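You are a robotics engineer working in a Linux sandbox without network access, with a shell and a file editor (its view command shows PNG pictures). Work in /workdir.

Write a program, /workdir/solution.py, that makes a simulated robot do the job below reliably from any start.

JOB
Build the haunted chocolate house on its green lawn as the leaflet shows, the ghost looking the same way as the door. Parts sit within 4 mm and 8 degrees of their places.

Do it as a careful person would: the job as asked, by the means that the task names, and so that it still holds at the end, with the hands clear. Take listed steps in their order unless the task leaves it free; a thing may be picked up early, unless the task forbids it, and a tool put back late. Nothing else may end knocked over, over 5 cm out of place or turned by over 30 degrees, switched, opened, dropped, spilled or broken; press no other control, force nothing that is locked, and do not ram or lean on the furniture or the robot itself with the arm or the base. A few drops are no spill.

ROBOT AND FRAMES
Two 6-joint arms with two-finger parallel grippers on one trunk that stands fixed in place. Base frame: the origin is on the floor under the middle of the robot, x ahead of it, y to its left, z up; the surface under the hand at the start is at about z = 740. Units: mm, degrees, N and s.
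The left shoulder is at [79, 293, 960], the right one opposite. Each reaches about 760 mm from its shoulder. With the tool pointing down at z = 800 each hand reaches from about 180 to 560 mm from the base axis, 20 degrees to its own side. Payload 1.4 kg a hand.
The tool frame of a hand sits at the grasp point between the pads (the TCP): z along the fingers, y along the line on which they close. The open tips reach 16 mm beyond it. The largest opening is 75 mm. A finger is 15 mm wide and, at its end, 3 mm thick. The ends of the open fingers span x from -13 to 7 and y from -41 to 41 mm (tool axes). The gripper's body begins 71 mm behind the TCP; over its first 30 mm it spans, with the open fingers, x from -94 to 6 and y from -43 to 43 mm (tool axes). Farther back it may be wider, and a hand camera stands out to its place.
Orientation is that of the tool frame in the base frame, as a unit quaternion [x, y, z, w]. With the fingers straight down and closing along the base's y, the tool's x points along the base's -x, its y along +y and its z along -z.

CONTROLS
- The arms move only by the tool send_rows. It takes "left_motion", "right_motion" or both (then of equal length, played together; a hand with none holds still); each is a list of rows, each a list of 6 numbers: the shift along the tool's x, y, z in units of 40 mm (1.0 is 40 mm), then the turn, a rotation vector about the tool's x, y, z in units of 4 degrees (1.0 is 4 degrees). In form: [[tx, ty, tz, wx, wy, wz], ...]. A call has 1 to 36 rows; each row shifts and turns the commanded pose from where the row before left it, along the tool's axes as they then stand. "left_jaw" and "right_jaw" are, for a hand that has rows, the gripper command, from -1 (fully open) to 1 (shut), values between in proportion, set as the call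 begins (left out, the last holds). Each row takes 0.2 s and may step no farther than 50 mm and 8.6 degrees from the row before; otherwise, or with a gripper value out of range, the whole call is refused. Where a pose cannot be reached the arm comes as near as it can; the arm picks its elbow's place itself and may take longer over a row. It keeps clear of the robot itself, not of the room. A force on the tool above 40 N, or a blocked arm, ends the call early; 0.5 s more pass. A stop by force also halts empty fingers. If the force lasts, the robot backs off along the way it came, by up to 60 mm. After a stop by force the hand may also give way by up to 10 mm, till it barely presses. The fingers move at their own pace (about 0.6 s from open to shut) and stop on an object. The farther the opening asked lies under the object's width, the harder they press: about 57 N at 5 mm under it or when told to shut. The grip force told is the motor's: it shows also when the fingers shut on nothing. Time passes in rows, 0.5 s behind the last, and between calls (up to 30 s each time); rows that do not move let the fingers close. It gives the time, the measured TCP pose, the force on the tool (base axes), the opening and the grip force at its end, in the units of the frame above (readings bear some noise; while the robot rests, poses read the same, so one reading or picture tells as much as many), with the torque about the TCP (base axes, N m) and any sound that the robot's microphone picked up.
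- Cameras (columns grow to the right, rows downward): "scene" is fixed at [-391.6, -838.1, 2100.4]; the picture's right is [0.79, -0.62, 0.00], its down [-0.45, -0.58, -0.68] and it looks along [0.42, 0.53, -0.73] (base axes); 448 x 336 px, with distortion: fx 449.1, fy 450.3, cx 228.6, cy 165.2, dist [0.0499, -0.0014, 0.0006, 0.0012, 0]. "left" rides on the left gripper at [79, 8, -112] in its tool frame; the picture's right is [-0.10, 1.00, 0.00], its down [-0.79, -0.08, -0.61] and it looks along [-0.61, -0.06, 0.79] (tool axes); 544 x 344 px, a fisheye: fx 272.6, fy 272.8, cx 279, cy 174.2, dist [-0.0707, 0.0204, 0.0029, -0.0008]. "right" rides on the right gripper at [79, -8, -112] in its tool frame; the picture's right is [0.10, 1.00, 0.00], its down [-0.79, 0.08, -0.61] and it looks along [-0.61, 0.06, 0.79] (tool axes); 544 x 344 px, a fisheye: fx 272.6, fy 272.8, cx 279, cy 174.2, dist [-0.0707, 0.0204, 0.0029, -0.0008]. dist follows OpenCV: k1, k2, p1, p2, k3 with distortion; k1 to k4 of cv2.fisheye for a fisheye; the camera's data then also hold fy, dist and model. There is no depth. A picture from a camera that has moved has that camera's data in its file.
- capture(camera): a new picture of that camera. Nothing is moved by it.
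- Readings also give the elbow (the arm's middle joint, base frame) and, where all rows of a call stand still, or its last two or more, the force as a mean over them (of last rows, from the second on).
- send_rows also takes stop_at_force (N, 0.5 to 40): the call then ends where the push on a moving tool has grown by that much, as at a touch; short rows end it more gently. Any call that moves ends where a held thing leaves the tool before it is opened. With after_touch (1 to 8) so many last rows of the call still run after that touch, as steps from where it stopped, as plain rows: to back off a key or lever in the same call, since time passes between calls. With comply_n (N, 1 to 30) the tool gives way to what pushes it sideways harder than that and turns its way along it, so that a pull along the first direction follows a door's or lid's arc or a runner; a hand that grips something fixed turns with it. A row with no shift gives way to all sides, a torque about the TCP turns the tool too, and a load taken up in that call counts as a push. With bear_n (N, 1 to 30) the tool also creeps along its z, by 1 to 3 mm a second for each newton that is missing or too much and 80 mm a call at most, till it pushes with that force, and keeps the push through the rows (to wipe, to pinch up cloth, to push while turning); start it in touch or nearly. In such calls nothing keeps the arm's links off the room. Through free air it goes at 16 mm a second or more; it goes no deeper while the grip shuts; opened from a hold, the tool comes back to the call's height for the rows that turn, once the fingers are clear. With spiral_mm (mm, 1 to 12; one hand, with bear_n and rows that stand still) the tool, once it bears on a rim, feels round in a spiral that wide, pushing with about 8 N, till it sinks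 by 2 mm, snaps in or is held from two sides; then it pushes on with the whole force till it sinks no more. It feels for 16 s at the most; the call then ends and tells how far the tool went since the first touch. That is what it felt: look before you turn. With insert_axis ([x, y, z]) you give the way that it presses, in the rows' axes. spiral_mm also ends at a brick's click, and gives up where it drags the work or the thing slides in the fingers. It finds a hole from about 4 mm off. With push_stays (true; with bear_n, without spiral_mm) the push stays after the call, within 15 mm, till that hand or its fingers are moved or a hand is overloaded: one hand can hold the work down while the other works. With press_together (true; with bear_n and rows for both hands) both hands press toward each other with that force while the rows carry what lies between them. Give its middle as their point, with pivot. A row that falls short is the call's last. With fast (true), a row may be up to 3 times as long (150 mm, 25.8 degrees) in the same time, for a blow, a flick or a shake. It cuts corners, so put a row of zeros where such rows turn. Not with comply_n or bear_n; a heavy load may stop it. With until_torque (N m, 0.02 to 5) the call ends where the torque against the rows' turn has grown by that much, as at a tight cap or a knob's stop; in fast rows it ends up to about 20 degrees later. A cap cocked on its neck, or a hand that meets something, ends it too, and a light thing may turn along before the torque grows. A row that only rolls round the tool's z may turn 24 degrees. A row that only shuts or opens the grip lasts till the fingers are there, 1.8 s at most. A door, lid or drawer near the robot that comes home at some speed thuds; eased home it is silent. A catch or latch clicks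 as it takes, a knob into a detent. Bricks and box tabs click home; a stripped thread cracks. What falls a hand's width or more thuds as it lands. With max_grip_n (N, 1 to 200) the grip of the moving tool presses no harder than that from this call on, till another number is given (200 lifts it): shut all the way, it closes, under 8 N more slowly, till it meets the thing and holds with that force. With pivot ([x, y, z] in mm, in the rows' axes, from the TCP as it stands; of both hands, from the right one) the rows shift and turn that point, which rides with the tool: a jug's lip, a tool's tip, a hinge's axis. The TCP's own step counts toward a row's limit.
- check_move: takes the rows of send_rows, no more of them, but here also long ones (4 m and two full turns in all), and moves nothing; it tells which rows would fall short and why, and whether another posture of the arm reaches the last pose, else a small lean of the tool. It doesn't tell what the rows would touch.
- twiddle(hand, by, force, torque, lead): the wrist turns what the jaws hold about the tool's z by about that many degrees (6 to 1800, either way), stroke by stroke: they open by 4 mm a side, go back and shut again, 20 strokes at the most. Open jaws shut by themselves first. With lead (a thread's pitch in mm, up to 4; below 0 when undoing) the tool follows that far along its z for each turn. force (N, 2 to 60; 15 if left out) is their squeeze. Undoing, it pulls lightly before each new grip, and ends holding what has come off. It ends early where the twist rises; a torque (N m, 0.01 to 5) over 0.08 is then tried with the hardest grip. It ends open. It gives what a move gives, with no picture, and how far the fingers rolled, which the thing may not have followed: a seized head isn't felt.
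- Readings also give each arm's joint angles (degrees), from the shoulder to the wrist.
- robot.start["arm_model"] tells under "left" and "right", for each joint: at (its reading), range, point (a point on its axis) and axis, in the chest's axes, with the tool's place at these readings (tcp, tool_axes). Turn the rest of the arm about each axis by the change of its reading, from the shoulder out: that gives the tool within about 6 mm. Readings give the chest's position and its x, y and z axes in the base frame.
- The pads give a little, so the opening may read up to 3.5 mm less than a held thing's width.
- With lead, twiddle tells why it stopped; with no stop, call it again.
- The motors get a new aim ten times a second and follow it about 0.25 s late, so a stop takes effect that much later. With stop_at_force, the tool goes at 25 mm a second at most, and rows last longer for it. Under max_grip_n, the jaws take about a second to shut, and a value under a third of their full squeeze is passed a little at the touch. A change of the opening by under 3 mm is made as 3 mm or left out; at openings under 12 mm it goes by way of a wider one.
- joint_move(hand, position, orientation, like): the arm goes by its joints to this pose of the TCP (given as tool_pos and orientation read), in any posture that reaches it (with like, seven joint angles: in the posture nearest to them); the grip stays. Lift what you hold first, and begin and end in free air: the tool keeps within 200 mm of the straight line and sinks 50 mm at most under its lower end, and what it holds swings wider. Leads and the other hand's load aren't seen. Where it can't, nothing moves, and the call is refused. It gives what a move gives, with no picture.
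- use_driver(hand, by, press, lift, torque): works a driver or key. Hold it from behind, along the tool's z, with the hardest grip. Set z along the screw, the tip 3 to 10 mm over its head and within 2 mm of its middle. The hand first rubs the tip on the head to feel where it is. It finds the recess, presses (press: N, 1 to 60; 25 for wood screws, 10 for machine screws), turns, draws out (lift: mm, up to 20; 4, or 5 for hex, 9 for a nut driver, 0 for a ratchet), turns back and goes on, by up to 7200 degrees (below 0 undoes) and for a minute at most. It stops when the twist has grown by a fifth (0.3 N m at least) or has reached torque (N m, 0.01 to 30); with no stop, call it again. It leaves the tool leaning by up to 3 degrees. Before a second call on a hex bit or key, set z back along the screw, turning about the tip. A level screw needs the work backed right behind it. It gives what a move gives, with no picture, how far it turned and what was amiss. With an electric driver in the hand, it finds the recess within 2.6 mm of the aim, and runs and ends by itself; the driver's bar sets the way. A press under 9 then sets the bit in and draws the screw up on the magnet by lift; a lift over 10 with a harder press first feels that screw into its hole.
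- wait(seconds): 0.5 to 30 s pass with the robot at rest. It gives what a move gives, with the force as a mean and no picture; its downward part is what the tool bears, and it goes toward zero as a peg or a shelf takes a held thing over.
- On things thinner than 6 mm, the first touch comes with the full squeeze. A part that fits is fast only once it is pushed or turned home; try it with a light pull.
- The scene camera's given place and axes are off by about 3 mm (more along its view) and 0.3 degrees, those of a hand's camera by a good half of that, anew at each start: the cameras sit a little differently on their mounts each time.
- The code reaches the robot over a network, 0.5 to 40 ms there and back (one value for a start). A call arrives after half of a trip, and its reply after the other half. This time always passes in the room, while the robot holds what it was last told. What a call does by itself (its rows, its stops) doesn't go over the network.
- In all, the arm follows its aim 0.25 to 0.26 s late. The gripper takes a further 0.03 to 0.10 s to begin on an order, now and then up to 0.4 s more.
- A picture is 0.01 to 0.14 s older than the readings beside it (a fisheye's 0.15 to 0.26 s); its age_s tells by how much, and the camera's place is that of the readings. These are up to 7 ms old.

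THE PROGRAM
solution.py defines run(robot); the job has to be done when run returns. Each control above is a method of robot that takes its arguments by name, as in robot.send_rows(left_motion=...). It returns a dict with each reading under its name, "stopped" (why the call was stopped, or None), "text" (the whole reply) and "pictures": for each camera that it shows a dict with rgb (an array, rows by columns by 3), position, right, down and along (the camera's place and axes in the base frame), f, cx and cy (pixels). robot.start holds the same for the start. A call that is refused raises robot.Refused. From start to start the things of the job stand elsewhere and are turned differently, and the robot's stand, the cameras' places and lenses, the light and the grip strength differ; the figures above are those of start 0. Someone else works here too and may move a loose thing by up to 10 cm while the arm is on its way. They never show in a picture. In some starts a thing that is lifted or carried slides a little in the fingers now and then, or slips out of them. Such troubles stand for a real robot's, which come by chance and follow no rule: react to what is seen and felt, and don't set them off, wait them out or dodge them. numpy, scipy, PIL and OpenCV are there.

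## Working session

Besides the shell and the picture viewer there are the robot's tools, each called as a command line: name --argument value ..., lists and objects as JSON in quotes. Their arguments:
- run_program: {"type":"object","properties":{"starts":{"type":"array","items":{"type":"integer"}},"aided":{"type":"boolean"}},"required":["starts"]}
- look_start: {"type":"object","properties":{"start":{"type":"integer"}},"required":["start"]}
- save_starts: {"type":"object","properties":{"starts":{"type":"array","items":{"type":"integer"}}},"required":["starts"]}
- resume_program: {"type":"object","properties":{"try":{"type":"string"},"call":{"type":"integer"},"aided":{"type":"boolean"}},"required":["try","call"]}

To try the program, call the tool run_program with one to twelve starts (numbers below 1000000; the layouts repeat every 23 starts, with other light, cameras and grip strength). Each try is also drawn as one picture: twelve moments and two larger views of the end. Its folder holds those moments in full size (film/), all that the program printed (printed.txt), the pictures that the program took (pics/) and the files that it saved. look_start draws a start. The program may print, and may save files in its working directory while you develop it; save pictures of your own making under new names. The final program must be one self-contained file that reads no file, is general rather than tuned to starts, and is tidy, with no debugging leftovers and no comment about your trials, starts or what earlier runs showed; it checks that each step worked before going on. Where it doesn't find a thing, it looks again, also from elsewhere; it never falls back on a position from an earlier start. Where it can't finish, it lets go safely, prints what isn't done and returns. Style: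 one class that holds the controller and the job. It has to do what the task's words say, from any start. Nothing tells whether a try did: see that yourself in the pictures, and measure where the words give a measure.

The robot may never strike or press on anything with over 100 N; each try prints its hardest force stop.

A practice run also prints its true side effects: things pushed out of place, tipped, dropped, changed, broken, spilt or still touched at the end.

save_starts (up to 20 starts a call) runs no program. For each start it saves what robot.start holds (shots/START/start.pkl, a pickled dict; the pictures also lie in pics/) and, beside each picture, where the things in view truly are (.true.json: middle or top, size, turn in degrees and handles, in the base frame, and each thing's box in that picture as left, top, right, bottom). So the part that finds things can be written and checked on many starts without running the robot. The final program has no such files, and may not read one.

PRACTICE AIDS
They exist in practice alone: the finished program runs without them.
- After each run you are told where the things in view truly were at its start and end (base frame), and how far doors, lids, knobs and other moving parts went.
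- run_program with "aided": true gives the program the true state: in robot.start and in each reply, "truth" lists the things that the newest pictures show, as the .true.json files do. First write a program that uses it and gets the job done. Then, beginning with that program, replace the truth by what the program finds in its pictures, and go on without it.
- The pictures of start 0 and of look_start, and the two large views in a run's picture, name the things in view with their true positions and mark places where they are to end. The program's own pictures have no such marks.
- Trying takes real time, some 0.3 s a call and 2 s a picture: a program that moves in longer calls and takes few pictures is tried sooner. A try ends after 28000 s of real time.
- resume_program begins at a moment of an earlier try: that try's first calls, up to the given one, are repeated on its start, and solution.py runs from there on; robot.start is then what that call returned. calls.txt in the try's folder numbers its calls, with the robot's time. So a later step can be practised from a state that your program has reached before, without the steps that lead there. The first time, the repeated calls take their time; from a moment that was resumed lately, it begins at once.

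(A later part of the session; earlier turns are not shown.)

```bash
cd /workdir
python3 - <<'E'
import re
s=open('src/p1.py').read()
s=s.replace('''                  bodies=len(bodies), pieces=pieces, corners=corners, middle=middle, radius=length(corners - middle).max())
''','''                  bodies=len(bodies), pieces=pieces, corners=corners, middle=middle,
                  radius=length(corners - middle).max())
''')
s+='''

# ---------------------------------------------------------------- clearances

def skin(corners, spacing):
    """Points all over a convex body, on its edges first."""
    shape = model((corners, 'black'))
    points = [np.linspace(a, b, int(2 * length(b - a) / spacing) + 2) for a, b in shape.edges]
    for a, b, c in corners[ConvexHull(corners).simplices]:
        count = int(2 * max(length(b - a), length(c - a)) / spacing) + 1
        points.append(a + np.array([(i, j) for i in range(count) for j in range(count - i)]) @ [b - a, c - a] / count)
    points = np.vstack(points)
    return np.vstack([corners, points[np.unique(points // spacing, axis=0, return_index=True)[1]]])


def hand_balls():
    """Balls that cover the shut hand: middle, radius, and which way each goes as the fingers open."""
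    balls = [(-44, 0, z, 30, 0) for z in (-120, -150, -180)] + [(x, 0, -130, 12, 0) for x in (0, 20, 40, 60)]
    balls.append((88, 0, -124, 30, 0))
    for index, body in enumerate(gripper_bodies(0.0)):
        side = np.sign(body[:, 1].mean()) if index else 0
        balls += [(*point, 0, side) for point in skin(body, 7 if body[:, 2].max() > 0 else 12)]
    return np.array(balls)


HAND = hand_balls()
SKINS = {kind: np.vstack([skin(corners, 10) for corners, _ in shape.pieces[:shape.bodies]])
         for kind, shape in MODELS.items() if kind not in ('lawn', 'leaflet')}
ROBOT_SLAB = model((box((-80, 165), (-440, 440), (795, 868)), 'black'))
LEAFLET_SPACE = model((np.vstack([plate([(250, 0)], -100, 130), plate([(250, 270)], 92, 130)]), 'paper'))
UNSEEN_SPACE = model((box((150, 900), (-700, 800), (TABLE, 875)), 'black'))
UNSEEN_LEAFLET = model((box((640, 1000), (-700, 800), (TABLE, 1010)), 'black'))
FAR = 70.0


def distances(obstacles, points):
    """How far points lie from the table or the nearest obstacle (a model with its pose), up to FAR."""
    nearest = np.minimum(points[..., 2] - TABLE, FAR)
    low, high = points.reshape(-1, 3).min(0), points.reshape(-1, 3).max(0)
    for shape, pose in obstacles:
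        middle = apply(pose, shape.middle)[0]
        if length(middle - middle.clip(low, high)) < shape.radius + FAR:
            local = apply(np.linalg.inv(pose), points)
            near = ((local > shape.corners.min(0) - FAR) & (local < shape.corners.max(0) + FAR)).all(-1)
            beyond = np.maximum.reduceat(local[near] @ shape.planes[:, :3].T + shape.planes[:, 3], shape.firsts, axis=1)
            nearest[near] = np.minimum(nearest[near], beyond[:, :shape.bodies].min(1))
    return nearest
'''
open('src/p1.py','w').write(s)
E
cat > src/p3.py <<'E'

    def look(self, arm):
        """Takes a picture and follows every thing that it should show. Notes those that are not where they were."""
        view = self.make_view(arm, self.robot.capture(camera=arm.hand)['pictures'][arm.hand])
        for thing in self.things:
            if thing.parent is None and thing.pose is not None or thing is arm.held:
                support = self.try_fit(view, thing)
                if support is not None and support < 0.5:
                    support = self.try_fit(view, thing, 0.6, self.slack(thing))
                    thing.missed = (support or 0) < 0.3 and sum(member.shown for member in self.family(thing)) > 25
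                elif support is not None:
                    thing.missed = False
        return view

    def slack(self, thing):
        """How a thing may have slid, on the table or between the fingers."""
        if thing.parent is None:
            axes = np.kron(np.eye(2), thing.pose[:3, :3].T)
            return axes @ spread(6, 6, 0, 0, 0, 0 if thing.kind in ROUND else 4) @ axes.T
        axes = adjoint(np.linalg.inv(thing.pose))
        return axes @ spread(5, 0.5, 5, 0.5, 8, 0.5) @ axes.T

    # ------------------------------------------------------------ planning

    def joints_for(self, arm, tools):
        """The joint readings at which the tool truly has these poses."""
        nominal = np.linalg.inv(arm.base.pose) @ tools @ np.linalg.inv(arm.flange.pose @ arm.tool.pose)
        return arm_joints(arm.hand, nominal) - arm.offsets

    def tool_at(self, arm, joints):
        return arm.base.pose @ arm_frames(arm.hand, joints + arm.offsets)[-1] @ arm.flange.pose @ arm.tool.pose

    def obstacles(self, *without):
        """All that stands about, as models with their poses."""
        left_out = {thing.number for thing in (*without, *(arm.held for arm in self.arms.values())) if thing}
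        found = [(LEAFLET_SPACE if thing is self.leaflet else thing.shape, self.place(thing))
                 for thing in self.things if self.known(thing) and thing.number not in left_out]
        if self.leaflet.pose is None:
            found.append((UNSEEN_LEAFLET, np.eye(4)))
        if self.lawn.pose is None or self.block.pose is None:
            found.append((UNSEEN_SPACE, np.eye(4)))
        return found + [(ROBOT_SLAB, np.eye(4))]

    @staticmethod
    def load(thing, pose):
        """Points on a thing that lies in the hand at this pose."""
        return apply(pose, SKINS[thing.kind]) if thing else np.zeros((0, 3))

    def clearance(self, arm, joints, gap, obstacles, load=np.zeros((0, 3))):
        """The room left about the arm and its load in each of these postures."""
        frames = arm.base.pose @ np.array(arm_frames(arm.hand, joints + arm.offsets))
        elbow, bend, wrist = frames[2:5, :, :3, 3]
        links = np.stack([(elbow + bend) / 2, (elbow + 3 * bend) / 4, bend, wrist, wrist + 40 * frames[4, :, :3, 0]], 1)
        hand = np.vstack([HAND[:, :3] + HAND[:, 4:] * [0, gap / 2, 0], load])
        points = np.concatenate([links, apply(self.tool_at(arm, joints), hand)], 1)
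        return (distances(obstacles, points) - np.r_[[42] * 5, HAND[:, 3], np.zeros(len(load))]).min(1)

    def way_out(self, arm, tool, gap, obstacles, load=np.zeros((0, 3)), upright=False):
        """The best straight way from a pose into free air, as its cost and its shift; None if there is none."""
        up, back = np.array([0, 0, 1.0]), -tool[:3, 2]
        aside = np.vstack([0.2 * AROUND[::3], 0.6 * AROUND])
        headings = unit(np.vstack([up, back, up + back, up + aside] if not upright else [up]))
        poses = np.tile(tool, (len(headings), len(WAY_STEPS), 1, 1))
        poses[..., :3, 3] += headings[:, None] * WAY_STEPS[:, None]
        joints = self.joints_for(arm, poses)
        reached = np.minimum.accumulate(joint_room(joints), axis=1) > 1
        if not reached.any():
            return None
        clear = np.full(reached.shape, -FAR)
        clear[reached] = self.clearance(arm, joints[reached], gap, obstacles, load)
        ways = []
        for heading, room in zip(headings, clear):
            free = np.flatnonzero((room >= FREE_AIR) & (WAY_STEPS >= 35))
            if len(free) and room[:free[0] + 1].min() > min(room[0], 3) - 0.4:
                last = free[0]
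                last += last + 1 < len(room) and WAY_STEPS[last] < 65 and room[last + 1] >= FREE_AIR
                cost = (6 / (room[1:last + 1].clip(0, 12) + 1)).mean() + 1 - heading[2] + WAY_STEPS[free[0]] / 300
                ways.append((cost, heading * WAY_STEPS[last]))
        return min(ways, key=lambda way: way[0], default=None)

    def opening(self, arm, thing, pose, grasp):
        """The opening that leaves the fingers most room about a thing at this pose, and that room."""
        joints, others = self.joints_for(arm, pose @ grasp.pose)[None], self.obstacles(thing)
        own = [] if thing is self.block else [(thing.shape, pose)]
        gaps = np.minimum(grasp.width + np.array([6] if thing is self.block else [24, 16, 10, 6]), OPEN)
        rooms = [min(self.clearance(arm, joints, gap, others)[0] - 1.5, self.clearance(arm, joints, gap, own)[0] + 0.5,
                     (gap - grasp.width) / 2) + gap / 100 for gap in gaps]
        if self.clearance(arm, joints, grasp.width, others)[0] < 2.5:
            return gaps[0], 0.0
        return gaps[np.argmax(rooms)], max(rooms)

    def berth(self, arm, thing, pose, grasp):
        """How a hand comes to a thing at this pose and leaves, empty and loaded; None if it can't."""
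        tool = pose @ grasp.pose
        joint_margin = joint_room(self.joints_for(arm, tool))
        if not joint_margin > 2:
            return None
        gap, room = self.opening(arm, thing, pose, grasp)
        if room < 1.5:
            return None
        others, dragged = self.obstacles(thing), thing is self.block
        empty = self.way_out(arm, tool, gap, others + ([] if dragged else [(thing.shape, pose)]), upright=dragged)
        loaded = empty if dragged else empty and self.way_out(arm, shift(z=RISE) @ tool, grasp.width, others,
                                                              self.load(thing, np.linalg.inv(grasp.pose)))
        if not loaded:
            return None
        return Record(gap=gap, empty=empty[1], loaded=loaded[1], cost=3 / room + 8 / joint_margin + empty[0] + loaded[0])

    @staticmethod
    def grasps(thing):
        return [Record(pose=shift(x, y, z) @ turn(Z, heading) @ turn(Y, lean) @ DOWN, width=width,
                       cost=cost + (lean / 35) ** 2)
                for (x, y, z), headings, width, cost in GRASPS[thing.kind] for heading in headings for lean in LEANS]

    def plan(self, thing, pose, goals, margin=3.0):
        """The best hand and grasp to take a thing from a pose to one of the goals; None if there is none."""
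        grasps, options = self.grasps(thing), []
        poses = np.array([grasp.pose for grasp in grasps])
        for arm in self.arms.values():
            rooms = joint_room(self.joints_for(arm, np.array([pose, *goals])[:, None] @ poses))
            for goal, k in zip(*np.nonzero(np.minimum(rooms[0], rooms[1:]) > margin)):
                cost = grasps[k].cost + 8 / rooms[0, k] + 8 / rooms[1 + goal, k] + 0.3 * (arm is not self.busy)
                options.append((cost, arm.hand, k, goal))
        berths, plans, tried = {}, [], set()
        for cost, hand, k, goal in sorted(options):
            arm, ends = self.arms[hand], []
            if len(plans) >= 6 or len(berths) > 400 or plans and len(berths) > 80:
                break
            if (hand, k) in tried:
                continue
            for end in (goals[goal], pose):
                key = hand, np.round(end @ poses[k], 1).tobytes()
                if key not in berths:
                    berths[key] = self.berth(arm, thing, end, grasps[k])
                if not berths[key]:
                    break
                ends.append(berths[key])
            else:
                tried.add((hand, k))
                plans.append(Record(arm=arm, thing=thing, grasp=grasps[k], start=ends[1],
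                                    cost=grasps[k].cost + 0.3 * (arm is not self.busy) + ends[0].cost + ends[1].cost))
        return min(plans, key=lambda plan: plan.cost, default=None)

    def route(self, arm, start, goal):
        """Postures from one in free air to another, over an arch as high as the things between them need."""
        obstacles, load = self.obstacles(), self.load(arm.held, arm.held and arm.held.pose)
        share = np.linspace(0, 1, 41)[:, None]
        weights = np.hstack([(1 - share) ** 3, 3 * share * (1 - share) ** 2, 3 * share ** 2 * (1 - share), share ** 3])
        best = -np.inf, None
        for first, second in ((0, 0), (10, 10), (22, 10), (10, 22), (22, 22), (36, 36), (52, 52)):
            path = weights @ [start, start - [0, first, 0, 0, 0, 0], goal - [0, second, 0, 0, 0, 0], goal]
            if joint_room(path[1:-1]).min() >= min(0, *joint_room(path[[0, -1]])):
                room = self.clearance(arm, path, arm.gap, obstacles, load)
                spots = self.tool_at(arm, path)[:, :3, 3]
                needed = np.minimum(*(min(room[end], FREE_AIR) - 3 + 0.12 * length(spots - spots[end]) for end in (0, -1)))
                spare = (room - needed.clip(max=25)).min()
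                if spare >= 0:
                    return path
                best = max(best, (spare, path), key=lambda entry: entry[0])
        if best[0] < -7:
            raise RuntimeError('there is no clear way')
        return best[1]

    # ------------------------------------------------------------ moving

    def play(self, arm, postures, gap=None, pressing=False, **options):
        """Sends one row for each posture, and takes the readings. Returns how far the tool trails, in its own axes."""
        poses = [arm.command, *arm_frames(arm.hand, np.array(postures))[-1]]
        rows = [(as_step(between(*pair)) / ROW).tolist() for pair in zip(poses, poses[1:])]
        if not np.isfinite(rows).all():
            raise RuntimeError('a pose is out of reach')
        if gap is not None:
            options[arm.hand + '_jaw'] = float(np.clip(1 - 2 * gap / OPEN, -1, 1))
        for first in range(0, len(rows), 36):
            self.reply = self.robot.send_rows(**{arm.hand + '_motion': rows[first:first + 36]}, **options)
            arm.command, arm.gap = poses[min(first + 36, len(rows))], self.reply[arm.hand + '_finger_gap']
            tool = self.read_tool(arm.hand)
            self.follow(arm, arm_joints(arm.hand, tool))
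            lag = as_step(between(arm.command, tool))
            if self.reply['stopped'] or length(lag[:3]) > 25:
                arm.command = tool
                raise RuntimeError('the arm was stopped')
        if not pressing:
            arm.command = arm.command @ as_pose(0.3 * lag)
        return lag

    def posture(self, arm):
        return arm_joints(arm.hand, arm.command)

    @staticmethod
    def paced(arm, path, speed=1.0):
        """Postures a row apart along a path, gentle at both ends. At speed 1 a row is 40 mm or 8 degrees."""
        if not np.isfinite(path).all():
            raise RuntimeError('a pose is out of reach')
        poses = arm_frames(arm.hand, path)[-1]
        steps = np.array([as_step(between(*pair)) for pair in zip(poses, poses[1:])])
        run = np.r_[0, np.cumsum(np.maximum(length(steps[:, :3]) / 40, length(steps[:, 3:]) / 8) + 1e-6)]
        for count in itertools.count(1):
            pace = np.minimum(np.minimum(np.arange(count), np.arange(count)[::-1]) + 1, 3) / 3
            if pace.sum() * speed >= run[-1]:
                return list(np.transpose([np.interp(np.cumsum(pace) / pace.sum() * run[-1], run, column)
                                          for column in path.T]))

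    def straight(self, arm, start, end, speed):
        """Postures a row apart on the straight line between two poses of the tool."""
        step = as_step(between(start, end))
        poses = np.array([start @ as_pose(share * step) for share in np.linspace(0, 1, 12)])
        return self.paced(arm, self.joints_for(arm, poses), speed)

    def slide(self, arm, tool, speed=0.5, **options):
        postures = self.straight(arm, self.tool_at(arm, self.posture(arm)), tool, speed)
        return self.play(arm, postures + postures[-1:], **options)

    def leave(self, arm):
        """Takes the hand, with what it holds, into free air."""
        load, start = self.load(arm.held, arm.held and arm.held.pose), self.posture(arm)
        obstacles, tool = self.obstacles(), self.tool_at(arm, start)
        room = self.clearance(arm, start[None], arm.gap, obstacles, load)[0]
        if room >= FREE_AIR - 4:
            return
        raised = shift(z=RISE * (room < 1)) @ tool
        way = self.way_out(arm, raised, arm.gap, obstacles, load)
        end = shift(*(way[1] if way else unit([0, 0, 1] - tool[:3, 2]) * 30)) @ raised
        self.play(arm, self.straight(arm, tool, raised, 0.25) + self.straight(arm, raised, end, 0.5))

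    def travel(self, arm, joints, gap=None):
        """Brings an arm to a posture in free air, with the other arm out of its way."""
        if self.busy is not arm:
            idle, self.busy = self.arms[OTHER[arm.hand]], arm
            self.park(idle)
        self.leave(arm)
        postures = self.paced(arm, self.route(arm, self.posture(arm), joints))
        self.play(arm, postures + postures[-1:], gap)

    def park(self, arm):
        self.leave(arm)
        self.play(arm, self.paced(arm, self.route(arm, self.posture(arm), PARKED)))
E
cat > src/p4.py <<'E'

    # ------------------------------------------------------------ looking about

    def look_at(self, spot, distance, heading=None, lean=0.0):
        """Takes a picture of a spot, if possible looking towards this heading. Returns None if no hand gets there."""
        options = []
        yaws, leans = (grid.ravel() for grid in np.meshgrid(np.arange(0, 360, 15.0), np.arange(-30, 46, 7.5)))
        for arm in self.arms.values():
            sight = apply(arm.mount, distance * unit(np.array([0, -0.27, 1])))[0]
            joints = self.joints_for(arm, shift(*spot) @ turn(Z, yaws) @ turn(Y, -leans) @ DOWN @ shift(*-sight))
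            room = joint_room(joints)
            costs = 10 / room.clip(1) + np.abs(leans - lean) / 20 + length(joints - arm.joints) / 200
            if heading is not None:
                costs += np.abs((yaws - heading + 180) % 360 - 180) / 30
            options += [(costs[k] + 0.6 * (arm is not self.busy) + 9 * bool(arm.held), arm, joints[k])
                        for k in np.flatnonzero(room > 4)]
        obstacles = self.obstacles()
        for _, arm, joints in sorted(options, key=lambda option: option[0]):
            if self.clearance(arm, joints[None], OPEN, obstacles, self.load(arm.held, arm.held and arm.held.pose))[0] > 26:
                self.travel(arm, joints, None if arm.held else OPEN)
                return self.look(arm)
        return None

    def survey(self):
        """Looks over the whole table, from other sides too while a thing is missing."""
        views = [self.make_view(arm, self.reply['pictures'][arm.hand]) for arm in self.arms.values()]
        wanted = [self.lawn, self.block, *(thing for thing in self.things if thing.kind in LOOSE), self.leaflet]
        for swing in (0, 50, -50):
            for x, y, heading in SURVEY:
                views.append(self.look_at((x, y, TABLE), 350, heading + swing, 15 * (x > 500)))
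            views = [view for view in views if view]
            for thing in wanted:
                if thing.pose is None:
                    self.seek(thing, views)
            if all(thing.pose is not None for thing in wanted[:-1]):
                return

    def find(self, thing, views=()):
        """Finds a thing that is not where it was: first near its last place, then all over the table."""
        views = list(views)
        spots = [] if thing.pose is None else [(*self.place(thing)[:2, 3], heading) for heading in (None, 60, -60)]
        if views and self.seek(thing, views):
            return
        thing.parent = thing.pose = None
        for x, y, heading in spots + [(x, y, heading + swing) for swing in (25, -25) for x, y, heading in SURVEY]:
            view = self.look_at((x, y, TABLE), 330, heading)
            if view:
                views = views[-2:] + [view]
                if self.seek(thing, views):
                    return
        raise RuntimeError(f'the {thing.kind} is not to be seen')

    def find_face(self, ghost):
        """Looks at the ghost from several sides till its face has shown well."""
        for swing in (0, 0, 120, -120, 60, -60, 180):
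            if ghost.face.max() > 1.5:
                return
            pose = self.place(ghost)
            front = pose @ turn(Z, FACINGS[ghost.face.argmax()] if ghost.face.max() > 0.2 else swing)
            self.look_at(pose[:3, 3] + [0, 0, 35], 190, np.degrees(np.arctan2(front[1, 1], front[0, 1])), 22)
            if ghost.missed:
                raise RuntimeError('the ghost is not where it was')

    # ------------------------------------------------------------ handling

    def root(self, thing):
        return thing if thing.parent is None else self.root(thing.parent)

    def nudged(self, thing):
        """Allows for a small shift of whatever a thing stands in."""
        if thing is not None:
            self.loosen(self.root(thing), spread(1, 1, 0, 0, 0, 0.5))

    def take(self, plan):
        """Goes to a thing step by step, making sure that it is still there, and grips it."""
        arm, thing, grasp, way = plan.arm, plan.thing, plan.grasp, plan.start.empty
        root, aimed = self.root(thing), self.place(thing) @ grasp.pose
        self.travel(arm, self.joints_for(arm, shift(*way) @ aimed), plan.start.gap)
        above = apply(self.place(thing), thing.shape.corners)[:, 2].max() + 23 - aimed[2, 3]
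        brink, narrow = min(above / way[2], 0.8), plan.start.gap - grasp.width < 9
        shares = [brink] * (4 if narrow else 1) + [0.0]
        while True:
            view = self.look(arm)
            if root.missed:
                self.find(root, [view])
                raise RuntimeError(f'the {root.kind} was moved')
            tool = self.place(thing) @ grasp.pose
            change, aimed = as_step(between(aimed, tool)), tool
            if length(change[:3]) > 14 or length(change[3:]) > 8:
                raise RuntimeError(f'the {root.kind} was moved')
            if not shares:
                break
            beside = between(shift(*(shares[0] * way)) @ tool, self.place(arm.tool))[:3, 3]
            if abs(beside[1]) < 0.6 and length(beside) < 4:
                shares = shares[-1:]
            lag = self.slide(arm, shift(*(shares.pop(0) * way)) @ tool, 0.4, pressing=not shares)
            if length(lag[:3]) > 5:
                raise RuntimeError(f'the fingers met the {thing.kind}')
        self.play(arm, [self.posture(arm)], 0.0, pressing=True, max_grip_n=GRIP)
        self.nudged(thing.parent)
        if not -4.5 < arm.gap - grasp.width < 3:
            self.play(arm, [self.posture(arm)], plan.start.gap, pressing=True)
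            self.loosen(root, self.slack(root))
            raise RuntimeError(f'the fingers missed the {thing.kind}')
        self.hand_over(thing, arm.tool)
        arm.held, arm.grasp = thing, grasp
        unsettled = as_step(thing.pose @ grasp.pose) * [1, 0, 1, 0, 1, thing.kind in ROUND]
        thing.pose = as_pose(unsettled) @ np.linalg.inv(grasp.pose)
        axes = adjoint(np.linalg.inv(thing.pose))
        self.loosen(thing, axes @ spread(0.6, 1.2, 0.6, 0.7, 0.7, 0.7) @ axes.T)

    def check_hold(self, arm):
        """Makes sure that the thing is still between the fingers."""
        thing = arm.held
        if arm.gap < arm.grasp.width - 5.5:
            self.hand_over(thing, None)
            arm.held, thing.missed = None, True
            raise RuntimeError(f'the {thing.kind} slipped out')

    def look_holding(self, arm):
        self.check_hold(arm)
        self.loosen(arm.held, self.slack(arm.held) / 50)
        return self.look(arm)

    def carry(self, arm, base, seats):
        """Brings the held thing over the best of its seats on a base (None: the table). Returns that seat."""
        thing = arm.held
        self.leave(arm)
        self.check_hold(arm)
        grasp = Record(pose=np.linalg.inv(thing.pose), width=arm.grasp.width)
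        berths = [(self.berth(arm, thing, self.place(base) @ seat, grasp), seat) for seat in seats]
        berth, seat = min((pair for pair in berths if pair[0]), key=lambda pair: pair[0].cost, default=(None, None))
        if not berth:
            return None
        self.travel(arm, self.joints_for(arm, shift(*berth.loaded) @ shift(z=RISE) @ self.place(base) @ seat @ grasp.pose))
        view = self.look_holding(arm)
        if base and self.root(base).missed:
            self.find(self.root(base), [view])
            raise RuntimeError('the lawn was moved')
        return seat

    def insert(self, arm, base, seat):
        """Dips one end of the tab or peg into its hole, leads it to the hole's side, rights it and lets it down."""
        thing = arm.held
        half, depth = FOOT[thing.kind]
        lean = np.degrees(np.arcsin(min(DIP / (2 * half), 0.2)))

        def tools(steps, way):
            """Poses of the tool for steps of the low end: along, across, height over the seat, lean."""
            return np.array([self.place(base) @ seat @ way @ shift(half + along, across, height) @ turn(Y, tilt)
                             @ shift(-half) @ way.T @ np.linalg.inv(thing.pose) for along, across, height, tilt in steps])

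        def ease(way):
            joints = self.joints_for(arm, tools([(-2, 0, depth + 3, lean), (2, 0, depth - 4, lean)], way))
            if not joint_room(joints).min() > 0:
                return -FAR
            return min(self.clearance(arm, joints, arm.gap, self.obstacles()).min(), 10) + min(joint_room(joints).min(), 10)

        closing = np.degrees(np.arctan2(-thing.pose[1, 0], thing.pose[1, 1])) if thing.kind in ROUND else 0
        way = max((turn(Z, closing + extra) for extra in (0, 180)), key=ease)
        for _ in range(2):
            hover = tools([(-2, 0, depth + 4, lean)], way)[0]
            if length(between(hover, self.place(arm.tool))[:3, 3]) > 2.5:
                self.slide(arm, hover, 0.4)
                self.look_holding(arm)
        wag = np.sin(np.arange(1, 19) * np.pi / 3) * np.linspace(1.2, 2.6, 18)
        steps = [(-2, across, height, lean) for across, height in zip(wag, np.linspace(depth + 2.5, depth - 4, 18))]
        steps += [(along, 0, depth - 4, lean) for along in (-0.5, 1, 2.5, 3)]
        steps += [(3, 0, depth - 4, tilt) for tilt in np.linspace(lean, 0, 5)[1:]]
        steps += [(2, 0, depth - 6, 0), (1, 0, depth - 8, 0), (0, 0, 0, 0), (0, 0, -2, 0), (0, 0, -2, 0)]
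        self.play(arm, self.joints_for(arm, tools(steps, way)), pressing=True)
        self.loosen(arm.tool, spread(2, 2, 2, 0.6, 0.6, 0.4))
        self.nudged(base)
        self.look_holding(arm)
        miss = between(self.place(base) @ seat, self.place(thing))
        if miss[2, 3] > 3:
            self.slide(arm, shift(z=RISE) @ self.place(arm.tool), 0.25)
            raise RuntimeError(f'the {thing.kind} did not go in')

    def set_down(self, arm, base, seat):
        """Lowers the held thing onto the table or, the roof, onto the gables."""
        for height in (RISE, -1.5):
            tool = shift(z=height) @ self.place(base) @ seat @ np.linalg.inv(arm.held.pose)
            self.slide(arm, tool, 0.4 if height > 0 else 0.1, pressing=height < 0)
            if height > 0:
                self.look_holding(arm)

    def let_go(self, arm, base):
        thing = arm.held
        gap, _ = self.opening(arm, thing, self.place(thing), Record(pose=np.linalg.inv(thing.pose), width=arm.grasp.width))
        self.play(arm, [self.posture(arm)], gap, pressing=True)
        self.hand_over(thing, base)
        arm.held = None
        if base:
            self.loosen(thing, spread(0.7, 0.7, 1.5, 1.5, 1, 0.7))
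        else:
            heading = np.degrees(np.arctan2(thing.pose[1, 0], thing.pose[0, 0]))
            self.suppose(thing, shift(*thing.pose[:2, 3], TABLE) @ turn(Z, heading), np.eye(4), 3.0)
        self.leave(arm)
        self.play(arm, [self.posture(arm)])
        self.look(arm)

    # ------------------------------------------------------------ the job

    def seats(self, thing, spot):
        """All poses on its base in which a thing stands right."""
        x, y, z, heading = spot
        if thing.kind == 'ghost':
            spins = [-FACINGS[thing.face.argmax()]]
        else:
            spins = range(0, 360, 15) if thing.kind in ROUND else [0] if thing.kind == 'door gable' else [0, 180]
        return [shift(x, y, z) @ turn(Z, heading + spin) for spin in spins]

    def seated(self, thing, base, spot):
        if thing.parent is not base:
            return False
        for seat in self.seats(thing, spot):
            miss = between(seat, thing.pose)
            turned = as_step(miss)[3:] * [1, 1, thing.kind not in ROUND or thing.kind == 'ghost']
            if length(apply(miss, thing.shape.middle) - thing.shape.middle)[0] < 3 and length(turned) < 5:
                return True
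        return False

    def free_stands(self, thing):
        """Poses on the table with room for a thing, those between the hands first."""
        obstacles = self.obstacles(thing)
        spots = sorted(itertools.product(range(240, 581, 40), range(-280, 321, 40)), key=lambda s: np.hypot(s[0] - 380, s[1]))
        for (x, y), heading in itertools.product(spots, range(0, 180 if thing.kind == 'roof' else 360, 45)):
            stand = shift(x, y, TABLE) @ turn(Z, heading)
            if heading == 0 or thing.kind in ('roof', 'ghost'):
                if distances(obstacles, apply(stand, SKINS[thing.kind] * [1, 1, 0.2] + [0, 0, 0]) + [0, 0, 1e-9]).size:
                    yield stand

    def advance(self, thing, base, spot):
        """Does the next move that brings a thing nearer to its place."""
        arm = next((arm for arm in self.arms.values() if arm.held is thing), None)
        if arm is None:
            for root in (self.root(thing), self.lawn):
                if root.pose is None or root.missed:
                    self.find(root)
            if thing.kind == 'ghost':
                self.find_face(thing)
            goals = [self.place(base) @ seat for seat in self.seats(thing, spot)]
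            plan = self.plan(thing, self.place(thing), goals)
            if not plan:
                raise RuntimeError(f'no hand can bring the {thing.kind} to its place')
            self.take(plan)
            arm = plan.arm
        seat = self.carry(arm, base, self.seats(thing, spot))
        if seat is None:
            raise RuntimeError(f'the hand can not bring the {thing.kind} to its place')
        (self.insert if thing.kind in FOOT else self.set_down)(arm, base, seat)
        self.let_go(arm, base)

    def build(self):
        self.survey()
        spare = list(self.things)
        for step, (kind, spot) in enumerate(STEPS):
            thing = spare.pop(next(k for k, thing in enumerate(spare) if thing.kind == kind))
            base = next(thing for thing in self.things if thing.kind == ('tower' if kind == 'spire' else 'lawn'))
            for _ in range(6):
                try:
                    self.advance(thing, base, spot)
                except RuntimeError as trouble:
                    print(trouble)
                if self.seated(thing, base, spot):
                    break
            else:
                print('Not done:', ', '.join(kind for kind, _ in STEPS[step:]))
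                break
        for arm in self.arms.values():
            self.park(arm)


def run(robot):
    Builder(robot).build()
E
python3 - <<'E'
s=open('src/p2.py').read()
s=s.replace('''RESTS = {}
''','''SURVEY = ((560, -330, -20), (330, -330, 20), (330, -60, 30), (580, -60, 20),
          (580, 170, -20), (330, 170, -30), (380, 430, 40), (580, 420, -10))
RESTS = {}

# The leaflet's steps: each part with its place (x, y, z, heading) on the lawn; the spire's is on the tower.
STEPS = (('side wall', (-76, 22, 6, 90)), ('side wall', (26, 22, 6, 90)), ('moon gable', (-25, 63, 6, 0)),
         ('door gable', (-25, -19, 6, 0)), ('roof', (-25, 22, 65.3, 0)), ('tower', (80, 32, 6, 0)),
         ('spire', (0, 0, 109, 0)), ('tombstone', (-96, -60, 6, 0)), ('tombstone', (-54, -60, 6, 0)),
         ('ghost', (88, -48, 6, 0)), ('pumpkin', (28, -56, 6, 0)))

# Half the width and the depth of each tab or peg.
FOOT = {'side wall': (26, 10), 'moon gable': (40, 10), 'door gable': (40, 10), 'tombstone': (13, 10),
        'tower': (20, 10), 'spire': (13.5, 9), 'ghost': (14, 10), 'pumpkin': (11, 10)}

# Grasps: the grasp point, the hand's headings, the width between the pads and a cost.
FACES, EDGES, ALL_ROUND = (0, 180), (90, 270), range(0, 360, 15)
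GRASPS = {
    'side wall': [((0, 0, 54), FACES, 8, 0), ((-14, 0, 54), FACES, 8, 0.6), ((14, 0, 54), FACES, 8, 0.6),
                  ((0, 0, 54), EDGES, 72, 4)],
    'moon gable': [((0, 0, 88), FACES, 8, 0)],
    'door gable': [((0, 0, 88), FACES, 8, 0)],
    'tombstone': [((0, 0, 36), FACES, 8, 0), ((0, 0, 32), EDGES, 30, 1)],
    'roof': [((0, 0, 81), EDGES, 19, 0), ((0, 0, 87), FACES, 19, 0.5)],
    'tower': [((0, 0, 100), ALL_ROUND, 40, 0)],
    'spire': [((0, 0, 22), ALL_ROUND, 46, 0)],
    'ghost': [((0, 0, 33), ALL_ROUND, 31, 0)],
    'pumpkin': [((0, 0, 31), ALL_ROUND, 39.5, 0)],
    'block': [((0, -24, 26), FACES, 39, 0)],
}
LEANS = (0, -8, 8, -16, 16, -24, 24, -32, 32, -40, 40, -48, 48, -55, 55)
OPEN, GRIP = 75.0, 30.0
RISE, DIP, FREE_AIR = 14.0, 5.0, 15.0
WAY_STEPS = np.array([0, 7, 15, 25, 36, 50, 65, 82, 100, 125])
AROUND = turn(Z, np.arange(0, 360, 30))[:, :3, 0]
PARKED = np.array([-55.0, -15.0, 115.0, 80.0, 90.0, 0.0])
ROW = np.array([40, 40, 40, 4, 4, 4])

''')
s=s.replace('''        self.things = []
''','''        self.busy = None
        self.things = []
''',1)
s=s.replace("held=None,\n","held=None, grasp=None,\n").replace("support=0.0, shown=0, face","support=0.0, shown=0, missed=False, face")
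s=s.replace('''            around = turn(Z, np.arange(0, 360, 30))[:, :3, 0]
''','').replace('outer @ around.T','outer @ AROUND.T').replace('+ around * (8 + 0.2 * (outer * around)','+ AROUND * (8 + 0.2 * (outer * AROUND)')
s=s.replace('''            thing.face = best[2]
''','''            thing.face, thing.missed = best[2], False
''')
open('src/p2.py','w').write(s)
E
cat > build.sh <<'E'
#!/bin/bash
# ./build.sh [dev]
cd /workdir; cat src/p1.py src/p2.py src/p3.py src/p4.py > solution.py
if [ -n "$1" ]; then cat src/dev.py >> solution.py; fi
if [ -n "$2" ]; then cat $2 >> solution.py; fi
E
chmod +x build.sh; ./build.sh; python3 -c "
import time;t=time.time()
import solution as s;print(time.time()-t,len(s.HAND),{k:len(v) for k,v in s.SKINS.items()})
import numpy as np
for h in s.SIDE: print(s.arm_frames(h,s.PARKED)[-1].round(1))"
```

```text
0.5003514289855957 554 {'block': 680, 'side wall': 152, 'moon gable': 294, 'door gable': 294, 'tombstone': 84, 'roof': 404, 'tower': 288, 'spire': 220, 'ghost': 315, 'pumpkin': 272}
[[-6.000e-01 -8.000e-01 -0.000e+00  1.514e+02]
 [-8.000e-01  6.000e-01 -0.000e+00  4.305e+02]
 [ 0.000e+00  0.000e+00 -1.000e+00  9.912e+02]
 [ 0.000e+00  0.000e+00  0.000e+00  1.000e+00]]
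[[-6.000e-01  8.000e-01 -0.000e+00  1.514e+02]
 [ 8.000e-01  6.000e-01  0.000e+00 -4.305e+02]
 [ 0.000e+00  0.000e+00 -1.000e+00  9.912e+02]
 [ 0.000e+00  0.000e+00  0.000e+00  1.000e+00]]
```

```bash
cd /workdir; python3 - <<'E'
s=open('src/p4.py').read()
a=s.index('    def seats(self, thing, spot):'); b=s.index('    def seated(')
s=s[:a]+'''    @staticmethod
    def alike(thing, pose):
        """All poses in which a thing looks as it does in this one."""
        step = {'door gable': 360, 'ghost': 360}.get(thing.kind, 15 if thing.kind in ROUND else 180)
        return pose @ turn(Z, np.arange(0, 360, step))

    def seats(self, thing, spot):
        """All poses on its base in which a thing stands right."""
        facing = FACINGS[thing.face.argmax()] if thing.kind == 'ghost' else 0
        return self.alike(thing, shift(*spot[:3]) @ turn(Z, spot[3] - facing))

'''+s[b:]
a=s.index('    def free_stands('); b=s.index('    def build(')
s=s[:a]+'''    def is_bare(self, thing, stands, margin):
        """Whether the table has room for a thing at all these poses."""
        sizes = thing.shape.corners.max(0)[:2] + margin
        grid = np.meshgrid(*(np.linspace(-size, size, int(size / 7) + 2) for size in sizes), 5.0)
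        points = apply(np.array(stands), np.stack(grid, -1).reshape(-1, 3))
        return distances(self.obstacles(thing), points * [1, 1, 0] + [0, 0, TABLE + 5]).min() > 4.9

    def hand_on(self, thing, goals):
        """Sets a thing down on the table where a hand can take it on to one of its goals."""
        spots = sorted(itertools.product(range(260, 581, 40), range(-280, 321, 40)), key=lambda s: np.hypot(s[0] - 400, s[1]))
        for spot, heading in itertools.product(spots, {'roof': range(0, 180, 30), 'ghost': range(0, 360, 45)}.get(thing.kind, [0])):
            stands = self.alike(thing, shift(*spot, TABLE) @ turn(Z, heading))
            if self.is_bare(thing, stands[:1], 25) and self.plan(thing, stands[0], goals, 9):
                plan = self.plan(thing, self.place(thing), stands)
                if plan:
                    self.take(plan)
                    self.set_down(plan.arm, None, self.carry(plan.arm, None, stands))
                    return self.let_go(plan.arm, None)
        raise RuntimeError(f'no hand can bring the {thing.kind} to its place')

    def drag_plan(self, goal):
        start = self.block.pose
        step = as_step(between(start, goal))
        clear = self.is_bare(self.block, [start @ as_pose(share * step) for share in (0.3, 0.55, 0.8, 1)], 4)
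        return clear and self.plan(self.block, start, [goal])

    def drag_block(self, plan, goal):
        """Slides the block over the table by the web between two empty slots."""
        self.take(plan)
        tool = goal @ np.linalg.inv(self.block.pose)
        tool[2, 3] = self.place(plan.arm.tool)[2, 3]
        try:
            self.slide(plan.arm, tool, 0.25, pressing=True)
        finally:
            self.let_go(plan.arm, None)

    def draw_block_near(self, thing):
        """Slides the block as little as it takes to have this part and the gables within reach."""
        start = self.block.pose
        wanted = [(part, self.place(self.lawn) @ self.seats(part, spot)) for part, _, spot in self.steps
                  if part is thing or part.parent is self.block and 'gable' in part.kind]
        moves = itertools.product(range(0, -161, -20), (0, -25, 25, 50), (0, -12, 12, -24, 24, -36, 36))
        for x, y, heading in sorted(moves, key=lambda move: length(np.multiply(move, (1, 1, 2.5))))[1:]:
            self.block.pose = goal = shift(x, y) @ start @ turn(Z, heading)
            served = all(self.plan(part, self.place(part), goals, 7) for part, goals in wanted)
            self.block.pose = start
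            plan = served and self.drag_plan(goal)
            if plan:
                self.block_home = start if self.block_home is None else self.block_home
                return self.drag_block(plan, goal)
        raise RuntimeError(f'no hand can bring the {thing.kind} to its place')

    def put_block_back(self):
        if self.block_home is not None:
            miss = as_step(between(self.block_home, self.block.pose))
            if length(miss[:2]) > 25 or abs(miss[5]) > 15:
                plan = self.drag_plan(self.block_home)
                if not plan:
                    raise RuntimeError('the block can not go back')
                self.drag_block(plan, self.block_home)
                return False
        return True

    def advance(self, thing, base, spot):
        """Does the next move that brings a thing nearer to its place."""
        arm = next((arm for arm in self.arms.values() if arm.held is thing), None)
        if arm is None:
            for root in (self.root(thing), self.lawn):
                if root.pose is None or root.missed:
                    self.find(root)
            if thing.kind == 'ghost':
                self.find_face(thing)
            goals = self.place(base) @ self.seats(thing, spot)
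            plan = self.plan(thing, self.place(thing), goals)
            if not plan:
                return self.draw_block_near(thing) if thing.parent is self.block else self.hand_on(thing, goals)
            self.take(plan)
            arm = plan.arm
        seat = self.carry(arm, base, self.seats(thing, spot))
        (self.insert if thing.kind in FOOT else self.set_down)(arm, base, seat)
        self.let_go(arm, base)

    def build(self):
        self.survey()
        for index, (thing, base, spot) in enumerate(self.steps):
            for _ in range(8):
                try:
                    if not self.seated(thing, base, spot):
                        self.advance(thing, base, spot)
                    elif thing.kind != 'door gable' or self.put_block_back():
                        break
                except RuntimeError as trouble:
                    print(trouble)
            if not self.seated(thing, base, spot):
                print('Not done:', ', '.join(part.kind for part, _, _ in self.steps[index:]))
                break
        for arm in self.arms.values():
            self.park(arm)


def run(robot):
    Builder(robot).build()
'''
s=s.replace('''        if not berth:
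            return None
        self.travel''','''        if not berth:
            raise RuntimeError(f'the hand can not bring the {thing.kind} to its place')
        self.travel''')
open('src/p4.py','w').write(s)
s=open('src/p3.py').read()
s=s.replace('''        left_out = {thing.number for thing in (*without, *(arm.held for arm in self.arms.values())) if thing}
''','''        left_out = {member.number for thing in (*without, *(arm.held for arm in self.arms.values())) if thing
                    for member in self.family(thing)}
''')
s=s.replace('''    @staticmethod
    def load(''','''    def bulk(self, thing, pose):
        """A thing at a pose as obstacles to the fingers; they reach into the block's slots."""
        return [(member.shape, pose @ between(self.place(thing), self.place(member)))
                for member in self.family(thing) if member is not self.block]

    @staticmethod
    def load(''')
s=s.replace("own = [] if thing is self.block else [(thing.shape, pose)]","own = self.bulk(thing, pose)")
s=s.replace("others + ([] if dragged else [(thing.shape, pose)])","others + self.bulk(thing, pose)")
open('src/p3.py','w').write(s)
s=open('src/p2.py').read()
s=s.replace('''            self.add_thing(kind)
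''','''            self.add_thing(kind)
        self.steps, self.block_home = [], None
        for kind, spot in STEPS:
            parts = [thing for thing in self.things if thing.kind == kind]
            part = parts[sum(step[0].kind == kind for step in self.steps)]
            self.steps.append((part, self.steps[-1][0] if kind == 'spire' else self.lawn, spot))
''',1)
open('src/p2.py','w').write(s)
E
cat > pt.py <<'E'
# planning-only test with a kinematic fake robot and true poses
import pickle,sys,time
for f in ('p1','p2','p3','p4'):
    src=(src if f!='p1' else '')+open(f'src/{f}.py').read()
open('/tmp/sol_pt.py','w').write(src); exec(compile(src,'/tmp/sol_pt.py','exec'))
from truth import truth
np.set_printoptions(precision=1,suppress=True,linewidth=200)
NAMES={'chocolate lawn':'lawn','slotted block':'block','purple roof':'roof','round tower':'tower','purple spire':'spire','chocolate ghost':'ghost','chocolate pumpkin':'pumpkin','leaflet':'leaflet'}
def tpose(t): return shift(t['centre'][0],t['centre'][1],t['foot_top_z'][0])@turn(Z,t['yaw'])
class Fake:
    Refused=ValueError
    def __init__(s,st):
        s.start=pickle.load(open(f'shots/{st}/start.pkl','rb'));s.d=dict(s.start);s.t=0;s.calls=0;s.d['stopped']=None;s.d['text']=''
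        s.T={}
        for h in SIDE:
            s.T[h]=shift(*s.d[h+'_tool_pos']);s.T[h][:3,:3]=Rotation.from_quat(s.d[h+'_orientation']).as_matrix()
    def send_rows(s,**k):
        s.calls+=1
        for h in SIDE:
            if h+'_motion' not in k: continue
            for r in k[h+'_motion']:
                r=np.array(r)*ROW
                assert length(r[:3])<50 and length(r[3:])<8.6,r
                s.T[h]=s.T[h]@as_pose(r);s.t+=.2
                q=arm_joints(h,s.T[h])
                if not joint_room(q)>-2: print('   BAD',h,q)
            s.t+=.5
            s.d[h+'_tool_pos']=s.T[h][:3,3];s.d[h+'_orientation']=Rotation.from_matrix(s.T[h][:3,:3]).as_quat()
            if h+'_jaw' in k: s.d[h+'_finger_gap']=s.width-.5 if k[h+'_jaw']>.99 else (1-k[h+'_jaw'])*37.5
        return dict(s.d)
class B(Builder):
    pics=0
    def look(s,arm):
        s.pics+=1
        return 1
    def make_view(s,*a): return 1
    def seek(s,th,views):
        T=[t for t in s.T if NAMES.get(t['name'])==th.kind]
        if T: s.reset(th,None,tpose(T[0]),spread(1,1,1,1,1,1))
        elif th.kind=='block': s.reset(th,None,shift(505,455,740)@turn(Z,-100),spread(1,1,1,1,1,1))
        th.face[90]=5
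        return True
    def suppose(s,th,*a):
        f=th.face;super().suppose(th,*a);th.face=f
    def take(s,plan):
        s.robot.width=plan.grasp.width;g=plan.grasp.pose
        lean=np.degrees(np.arccos(-g[2,2]))*np.sign(g[2,0])
        s.o.append('%s:%s%+.0f%s/%.0f c%.1f'%(plan.thing.kind[:4],plan.arm.hand[0],lean,'E' if plan.grasp.width==72 else '',plan.start.gap-plan.grasp.width,plan.cost))
        super().take(plan)
    def drag_block(s,plan,goal):
        s.o.append('DRAG%s'%as_step(between(s.block.pose,goal))[[0,1,5]].round());super().drag_block(plan,goal)
if __name__=='__main__':
  for st in map(int,sys.argv[1:]):
    r=Fake(st);b=B(r);b.T=truth(st);b.o=[];t0=time.time()
    import os
    if os.environ.get('NOISE'):
        rng=np.random.default_rng(st+int(os.environ['NOISE']))
        for a in b.arms.values(): a.offsets=rng.normal(0,2,6);a.base.pose=as_pose(rng.normal(0,1,6)*[7,5,5,.3,.3,.3])
    b.build()
    print(st,'sim %.0f s, %d calls, %d pics, cpu %.0f'%(r.t,r.calls,b.pics,time.time()-t0),' '.join(b.o),flush=True)
E
export OMP_NUM_THREADS=1 OPENBLAS_NUM_THREADS=1; python3 pt.py 0 19 3
```

```text
there is no clear way
there is no clear way
there is no clear way
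there is no clear way
there is no clear way
there is no clear way
there is no clear way
there is no clear way
Not done: roof, tower, spire, tombstone, tombstone, ghost, pumpkin
0 sim 127 s, 52 calls, 36 pics, cpu 18 side:l-8/24 c3.3 side:l-8/16 c3.7 moon:l-8/24 c4.0 door:l+0/24 c3.8 roof:l-55/24 c6.1 roof:l-55/24 c6.1 roof:l-55/24 c6.1 roof:l-55/24 c6.1 roof:l-55/24 c6.1 roof:l-55/24 c6.1 roof:l-55/24 c6.1 roof:l-55/24 c6.1
there is no clear way
there is no clear way
there is no clear way
there is no clear way
there is no clear way
there is no clear way
there is no clear way
there is no clear way
Not done: door gable, roof, tower, spire, tombstone, tombstone, ghost, pumpkinTraceback (most recent call last):
  File "/workdir/pt.py", line 59, in <module>
    b.build()
    ~~~~~~~^^
  File "/tmp/sol_pt.py", line 1444, in build
    self.park(arm)
    ~~~~~~~~~^^^^^
  File "/tmp/sol_pt.py", line 1121, in park
    self.play(arm, self.paced(arm, self.route(arm, self.posture(arm), PARKED)))
                                   ~~~~~~~~~~^^^^^^^^^^^^^^^^^^^^^^^^^^^^^^^^
  File "/tmp/sol_pt.py", line 1045, in route
    raise RuntimeError('there is no clear way')
RuntimeError: there is no clear way
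```

```bash
cd /workdir; export OMP_NUM_THREADS=1 OPENBLAS_NUM_THREADS=1; cat > pt2.py <<'E'
exec(open('pt.py').read().split("if __name__")[0])
class C(B):
    def route(s,arm,a,b):
        try: return super().route(arm,a,b)
        except RuntimeError:
            print(arm.hand,arm.held and arm.held.kind,a,b,s.tool_at(arm,a)[:3,3],s.tool_at(arm,b)[:3,3],arm.gap)
            obstacles, load = s.obstacles(), s.load(arm.held, arm.held and arm.held.pose)
            share = np.linspace(0, 1, 21)[:, None]
            w = np.hstack([(1 - share) ** 3, 3 * share * (1 - share) ** 2, 3 * share ** 2 * (1 - share), share ** 3])
            for l in (0,10,22,36,52):
                path=w@[a,a-[0,l,0,0,0,0],b-[0,l,0,0,0,0],b]
                print(l,s.clearance(arm,path,arm.gap,obstacles,load).round())
            raise SystemExit
st=int(sys.argv[1]);r=Fake(st);b=C(r);b.T=truth(st);b.o=[];b.build()
E
python3 pt2.py 0; python3 pt2.py 19
```

```text
left None [15.9 36.4 90.8 52.8 90.  74.9] [ 55.4  73.7  24.3  43.  132.4  39.8] [429.6 150.2 832. ] [ 495. -170.  871.] 32.0
0 [12.  9.  2. -4.  2.  2. -2. -3.  7. 25. 28. 28. 28. 28. 28. 22. 15. 19. 21. 23. 24.]
10 [12.  6. -4.  5. 13.  3.  7. 16. 28. 28. 28. 28. 28. 28. 28. 28. 28. 28. 28. 28. 24.]
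22 [12.  2. -1. 14. 27. 28. 28. 28. 28. 28. 28. 28. 28. 28. 28. 28. 28. 28. 28. 28. 24.]
36 [12. -2. 13. 28. 28. 28. 28. 28. 28. 28. 28. 28. 28. 28. 28. 28. 28. 28. 28. 28. 24.]
52 [12.  1. 28. 28. 28. 28. 28. 28. 28. 28. 28. 28. 28. 28. 28. 28. 28. 28. 28. 28. 24.]
left None [ 24.7  56.1  54.4  61.1  76.3 -58.3] [  3.   37.8  71.2  70.4  82.  -86. ] [515.   87.4 832. ] [492.8 297.9 900.4] 32.0
0 [12. 12. 10.  9.  6.  4.  4. 17. 28. 28. 28. 28. 28. 28. 22. 17. 13. 11. 13. 16. 15.]
10 [12.  9.  5.  1.  7. 22. 28. 28. 28. 28. 28. 28. 28. 28. 28. 28. 28. 28. 27. 23. 15.]
22 [12.  5.  4. 22. 28. 28. 28. 28. 28. 28. 28. 28. 28. 28. 28. 28. 28. 28. 28. 28. 15.]
36 [12.  2. 26. 28. 28. 28. 28. 28. 28. 28. 28. 28. 28. 28. 28. 28. 28. 28. 28. 28. 15.]
52 [12. 13. 28. 28. 28. 28. 28. 28. 28. 28. 28. 28. 28. 28. 28. 28. 28. 28. 28. 28. 15.]
```

```bash
cd /workdir; export OMP_NUM_THREADS=1 OPENBLAS_NUM_THREADS=1; sed -i 's/if room >= FREE_AIR - 4:/if room >= FREE_AIR - 2:/' src/p3.py; sed -i 's/RISE, DIP, FREE_AIR = 14.0, 5.0, 15.0/RISE, DIP, FREE_AIR = 14.0, 5.0, 16.0/' src/p2.py
(timeout 560 python3 pt.py 0 1 2 3 4 5 6 7 8 9 10 > /tmp/a.txt 2>&1 & timeout 560 python3 pt.py 11 12 13 14 15 16 17 18 19 20 21 22 > /tmp/b.txt 2>&1; wait); cat /tmp/a.txt /tmp/b.txt
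```

```text
there is no clear way
there is no clear way
there is no clear way
there is no clear way
there is no clear way
there is no clear way
there is no clear way
there is no clear way
Not done: ghost, pumpkin
0 sim 258 s, 113 calls, 70 pics, cpu 43 side:l-8/24 c3.3 side:l-8/16 c3.7 moon:l-16/24 c4.1 door:l-8/24 c3.9 roof:l-55/24 c6.1 towe:r+0/24 c3.9 spir:r-16/24 c3.9 tomb:l+8/24 c4.8 tomb:l-40/24 c8.1 ghos:l-8/24 c3.8 ghos:l-8/24 c3.8 ghos:l-8/24 c3.8 ghos:l-8/24 c3.8 ghos:l-8/24 c3.8 ghos:l-8/24 c3.8 ghos:l-8/24 c3.8 ghos:l-8/24 c3.8
```

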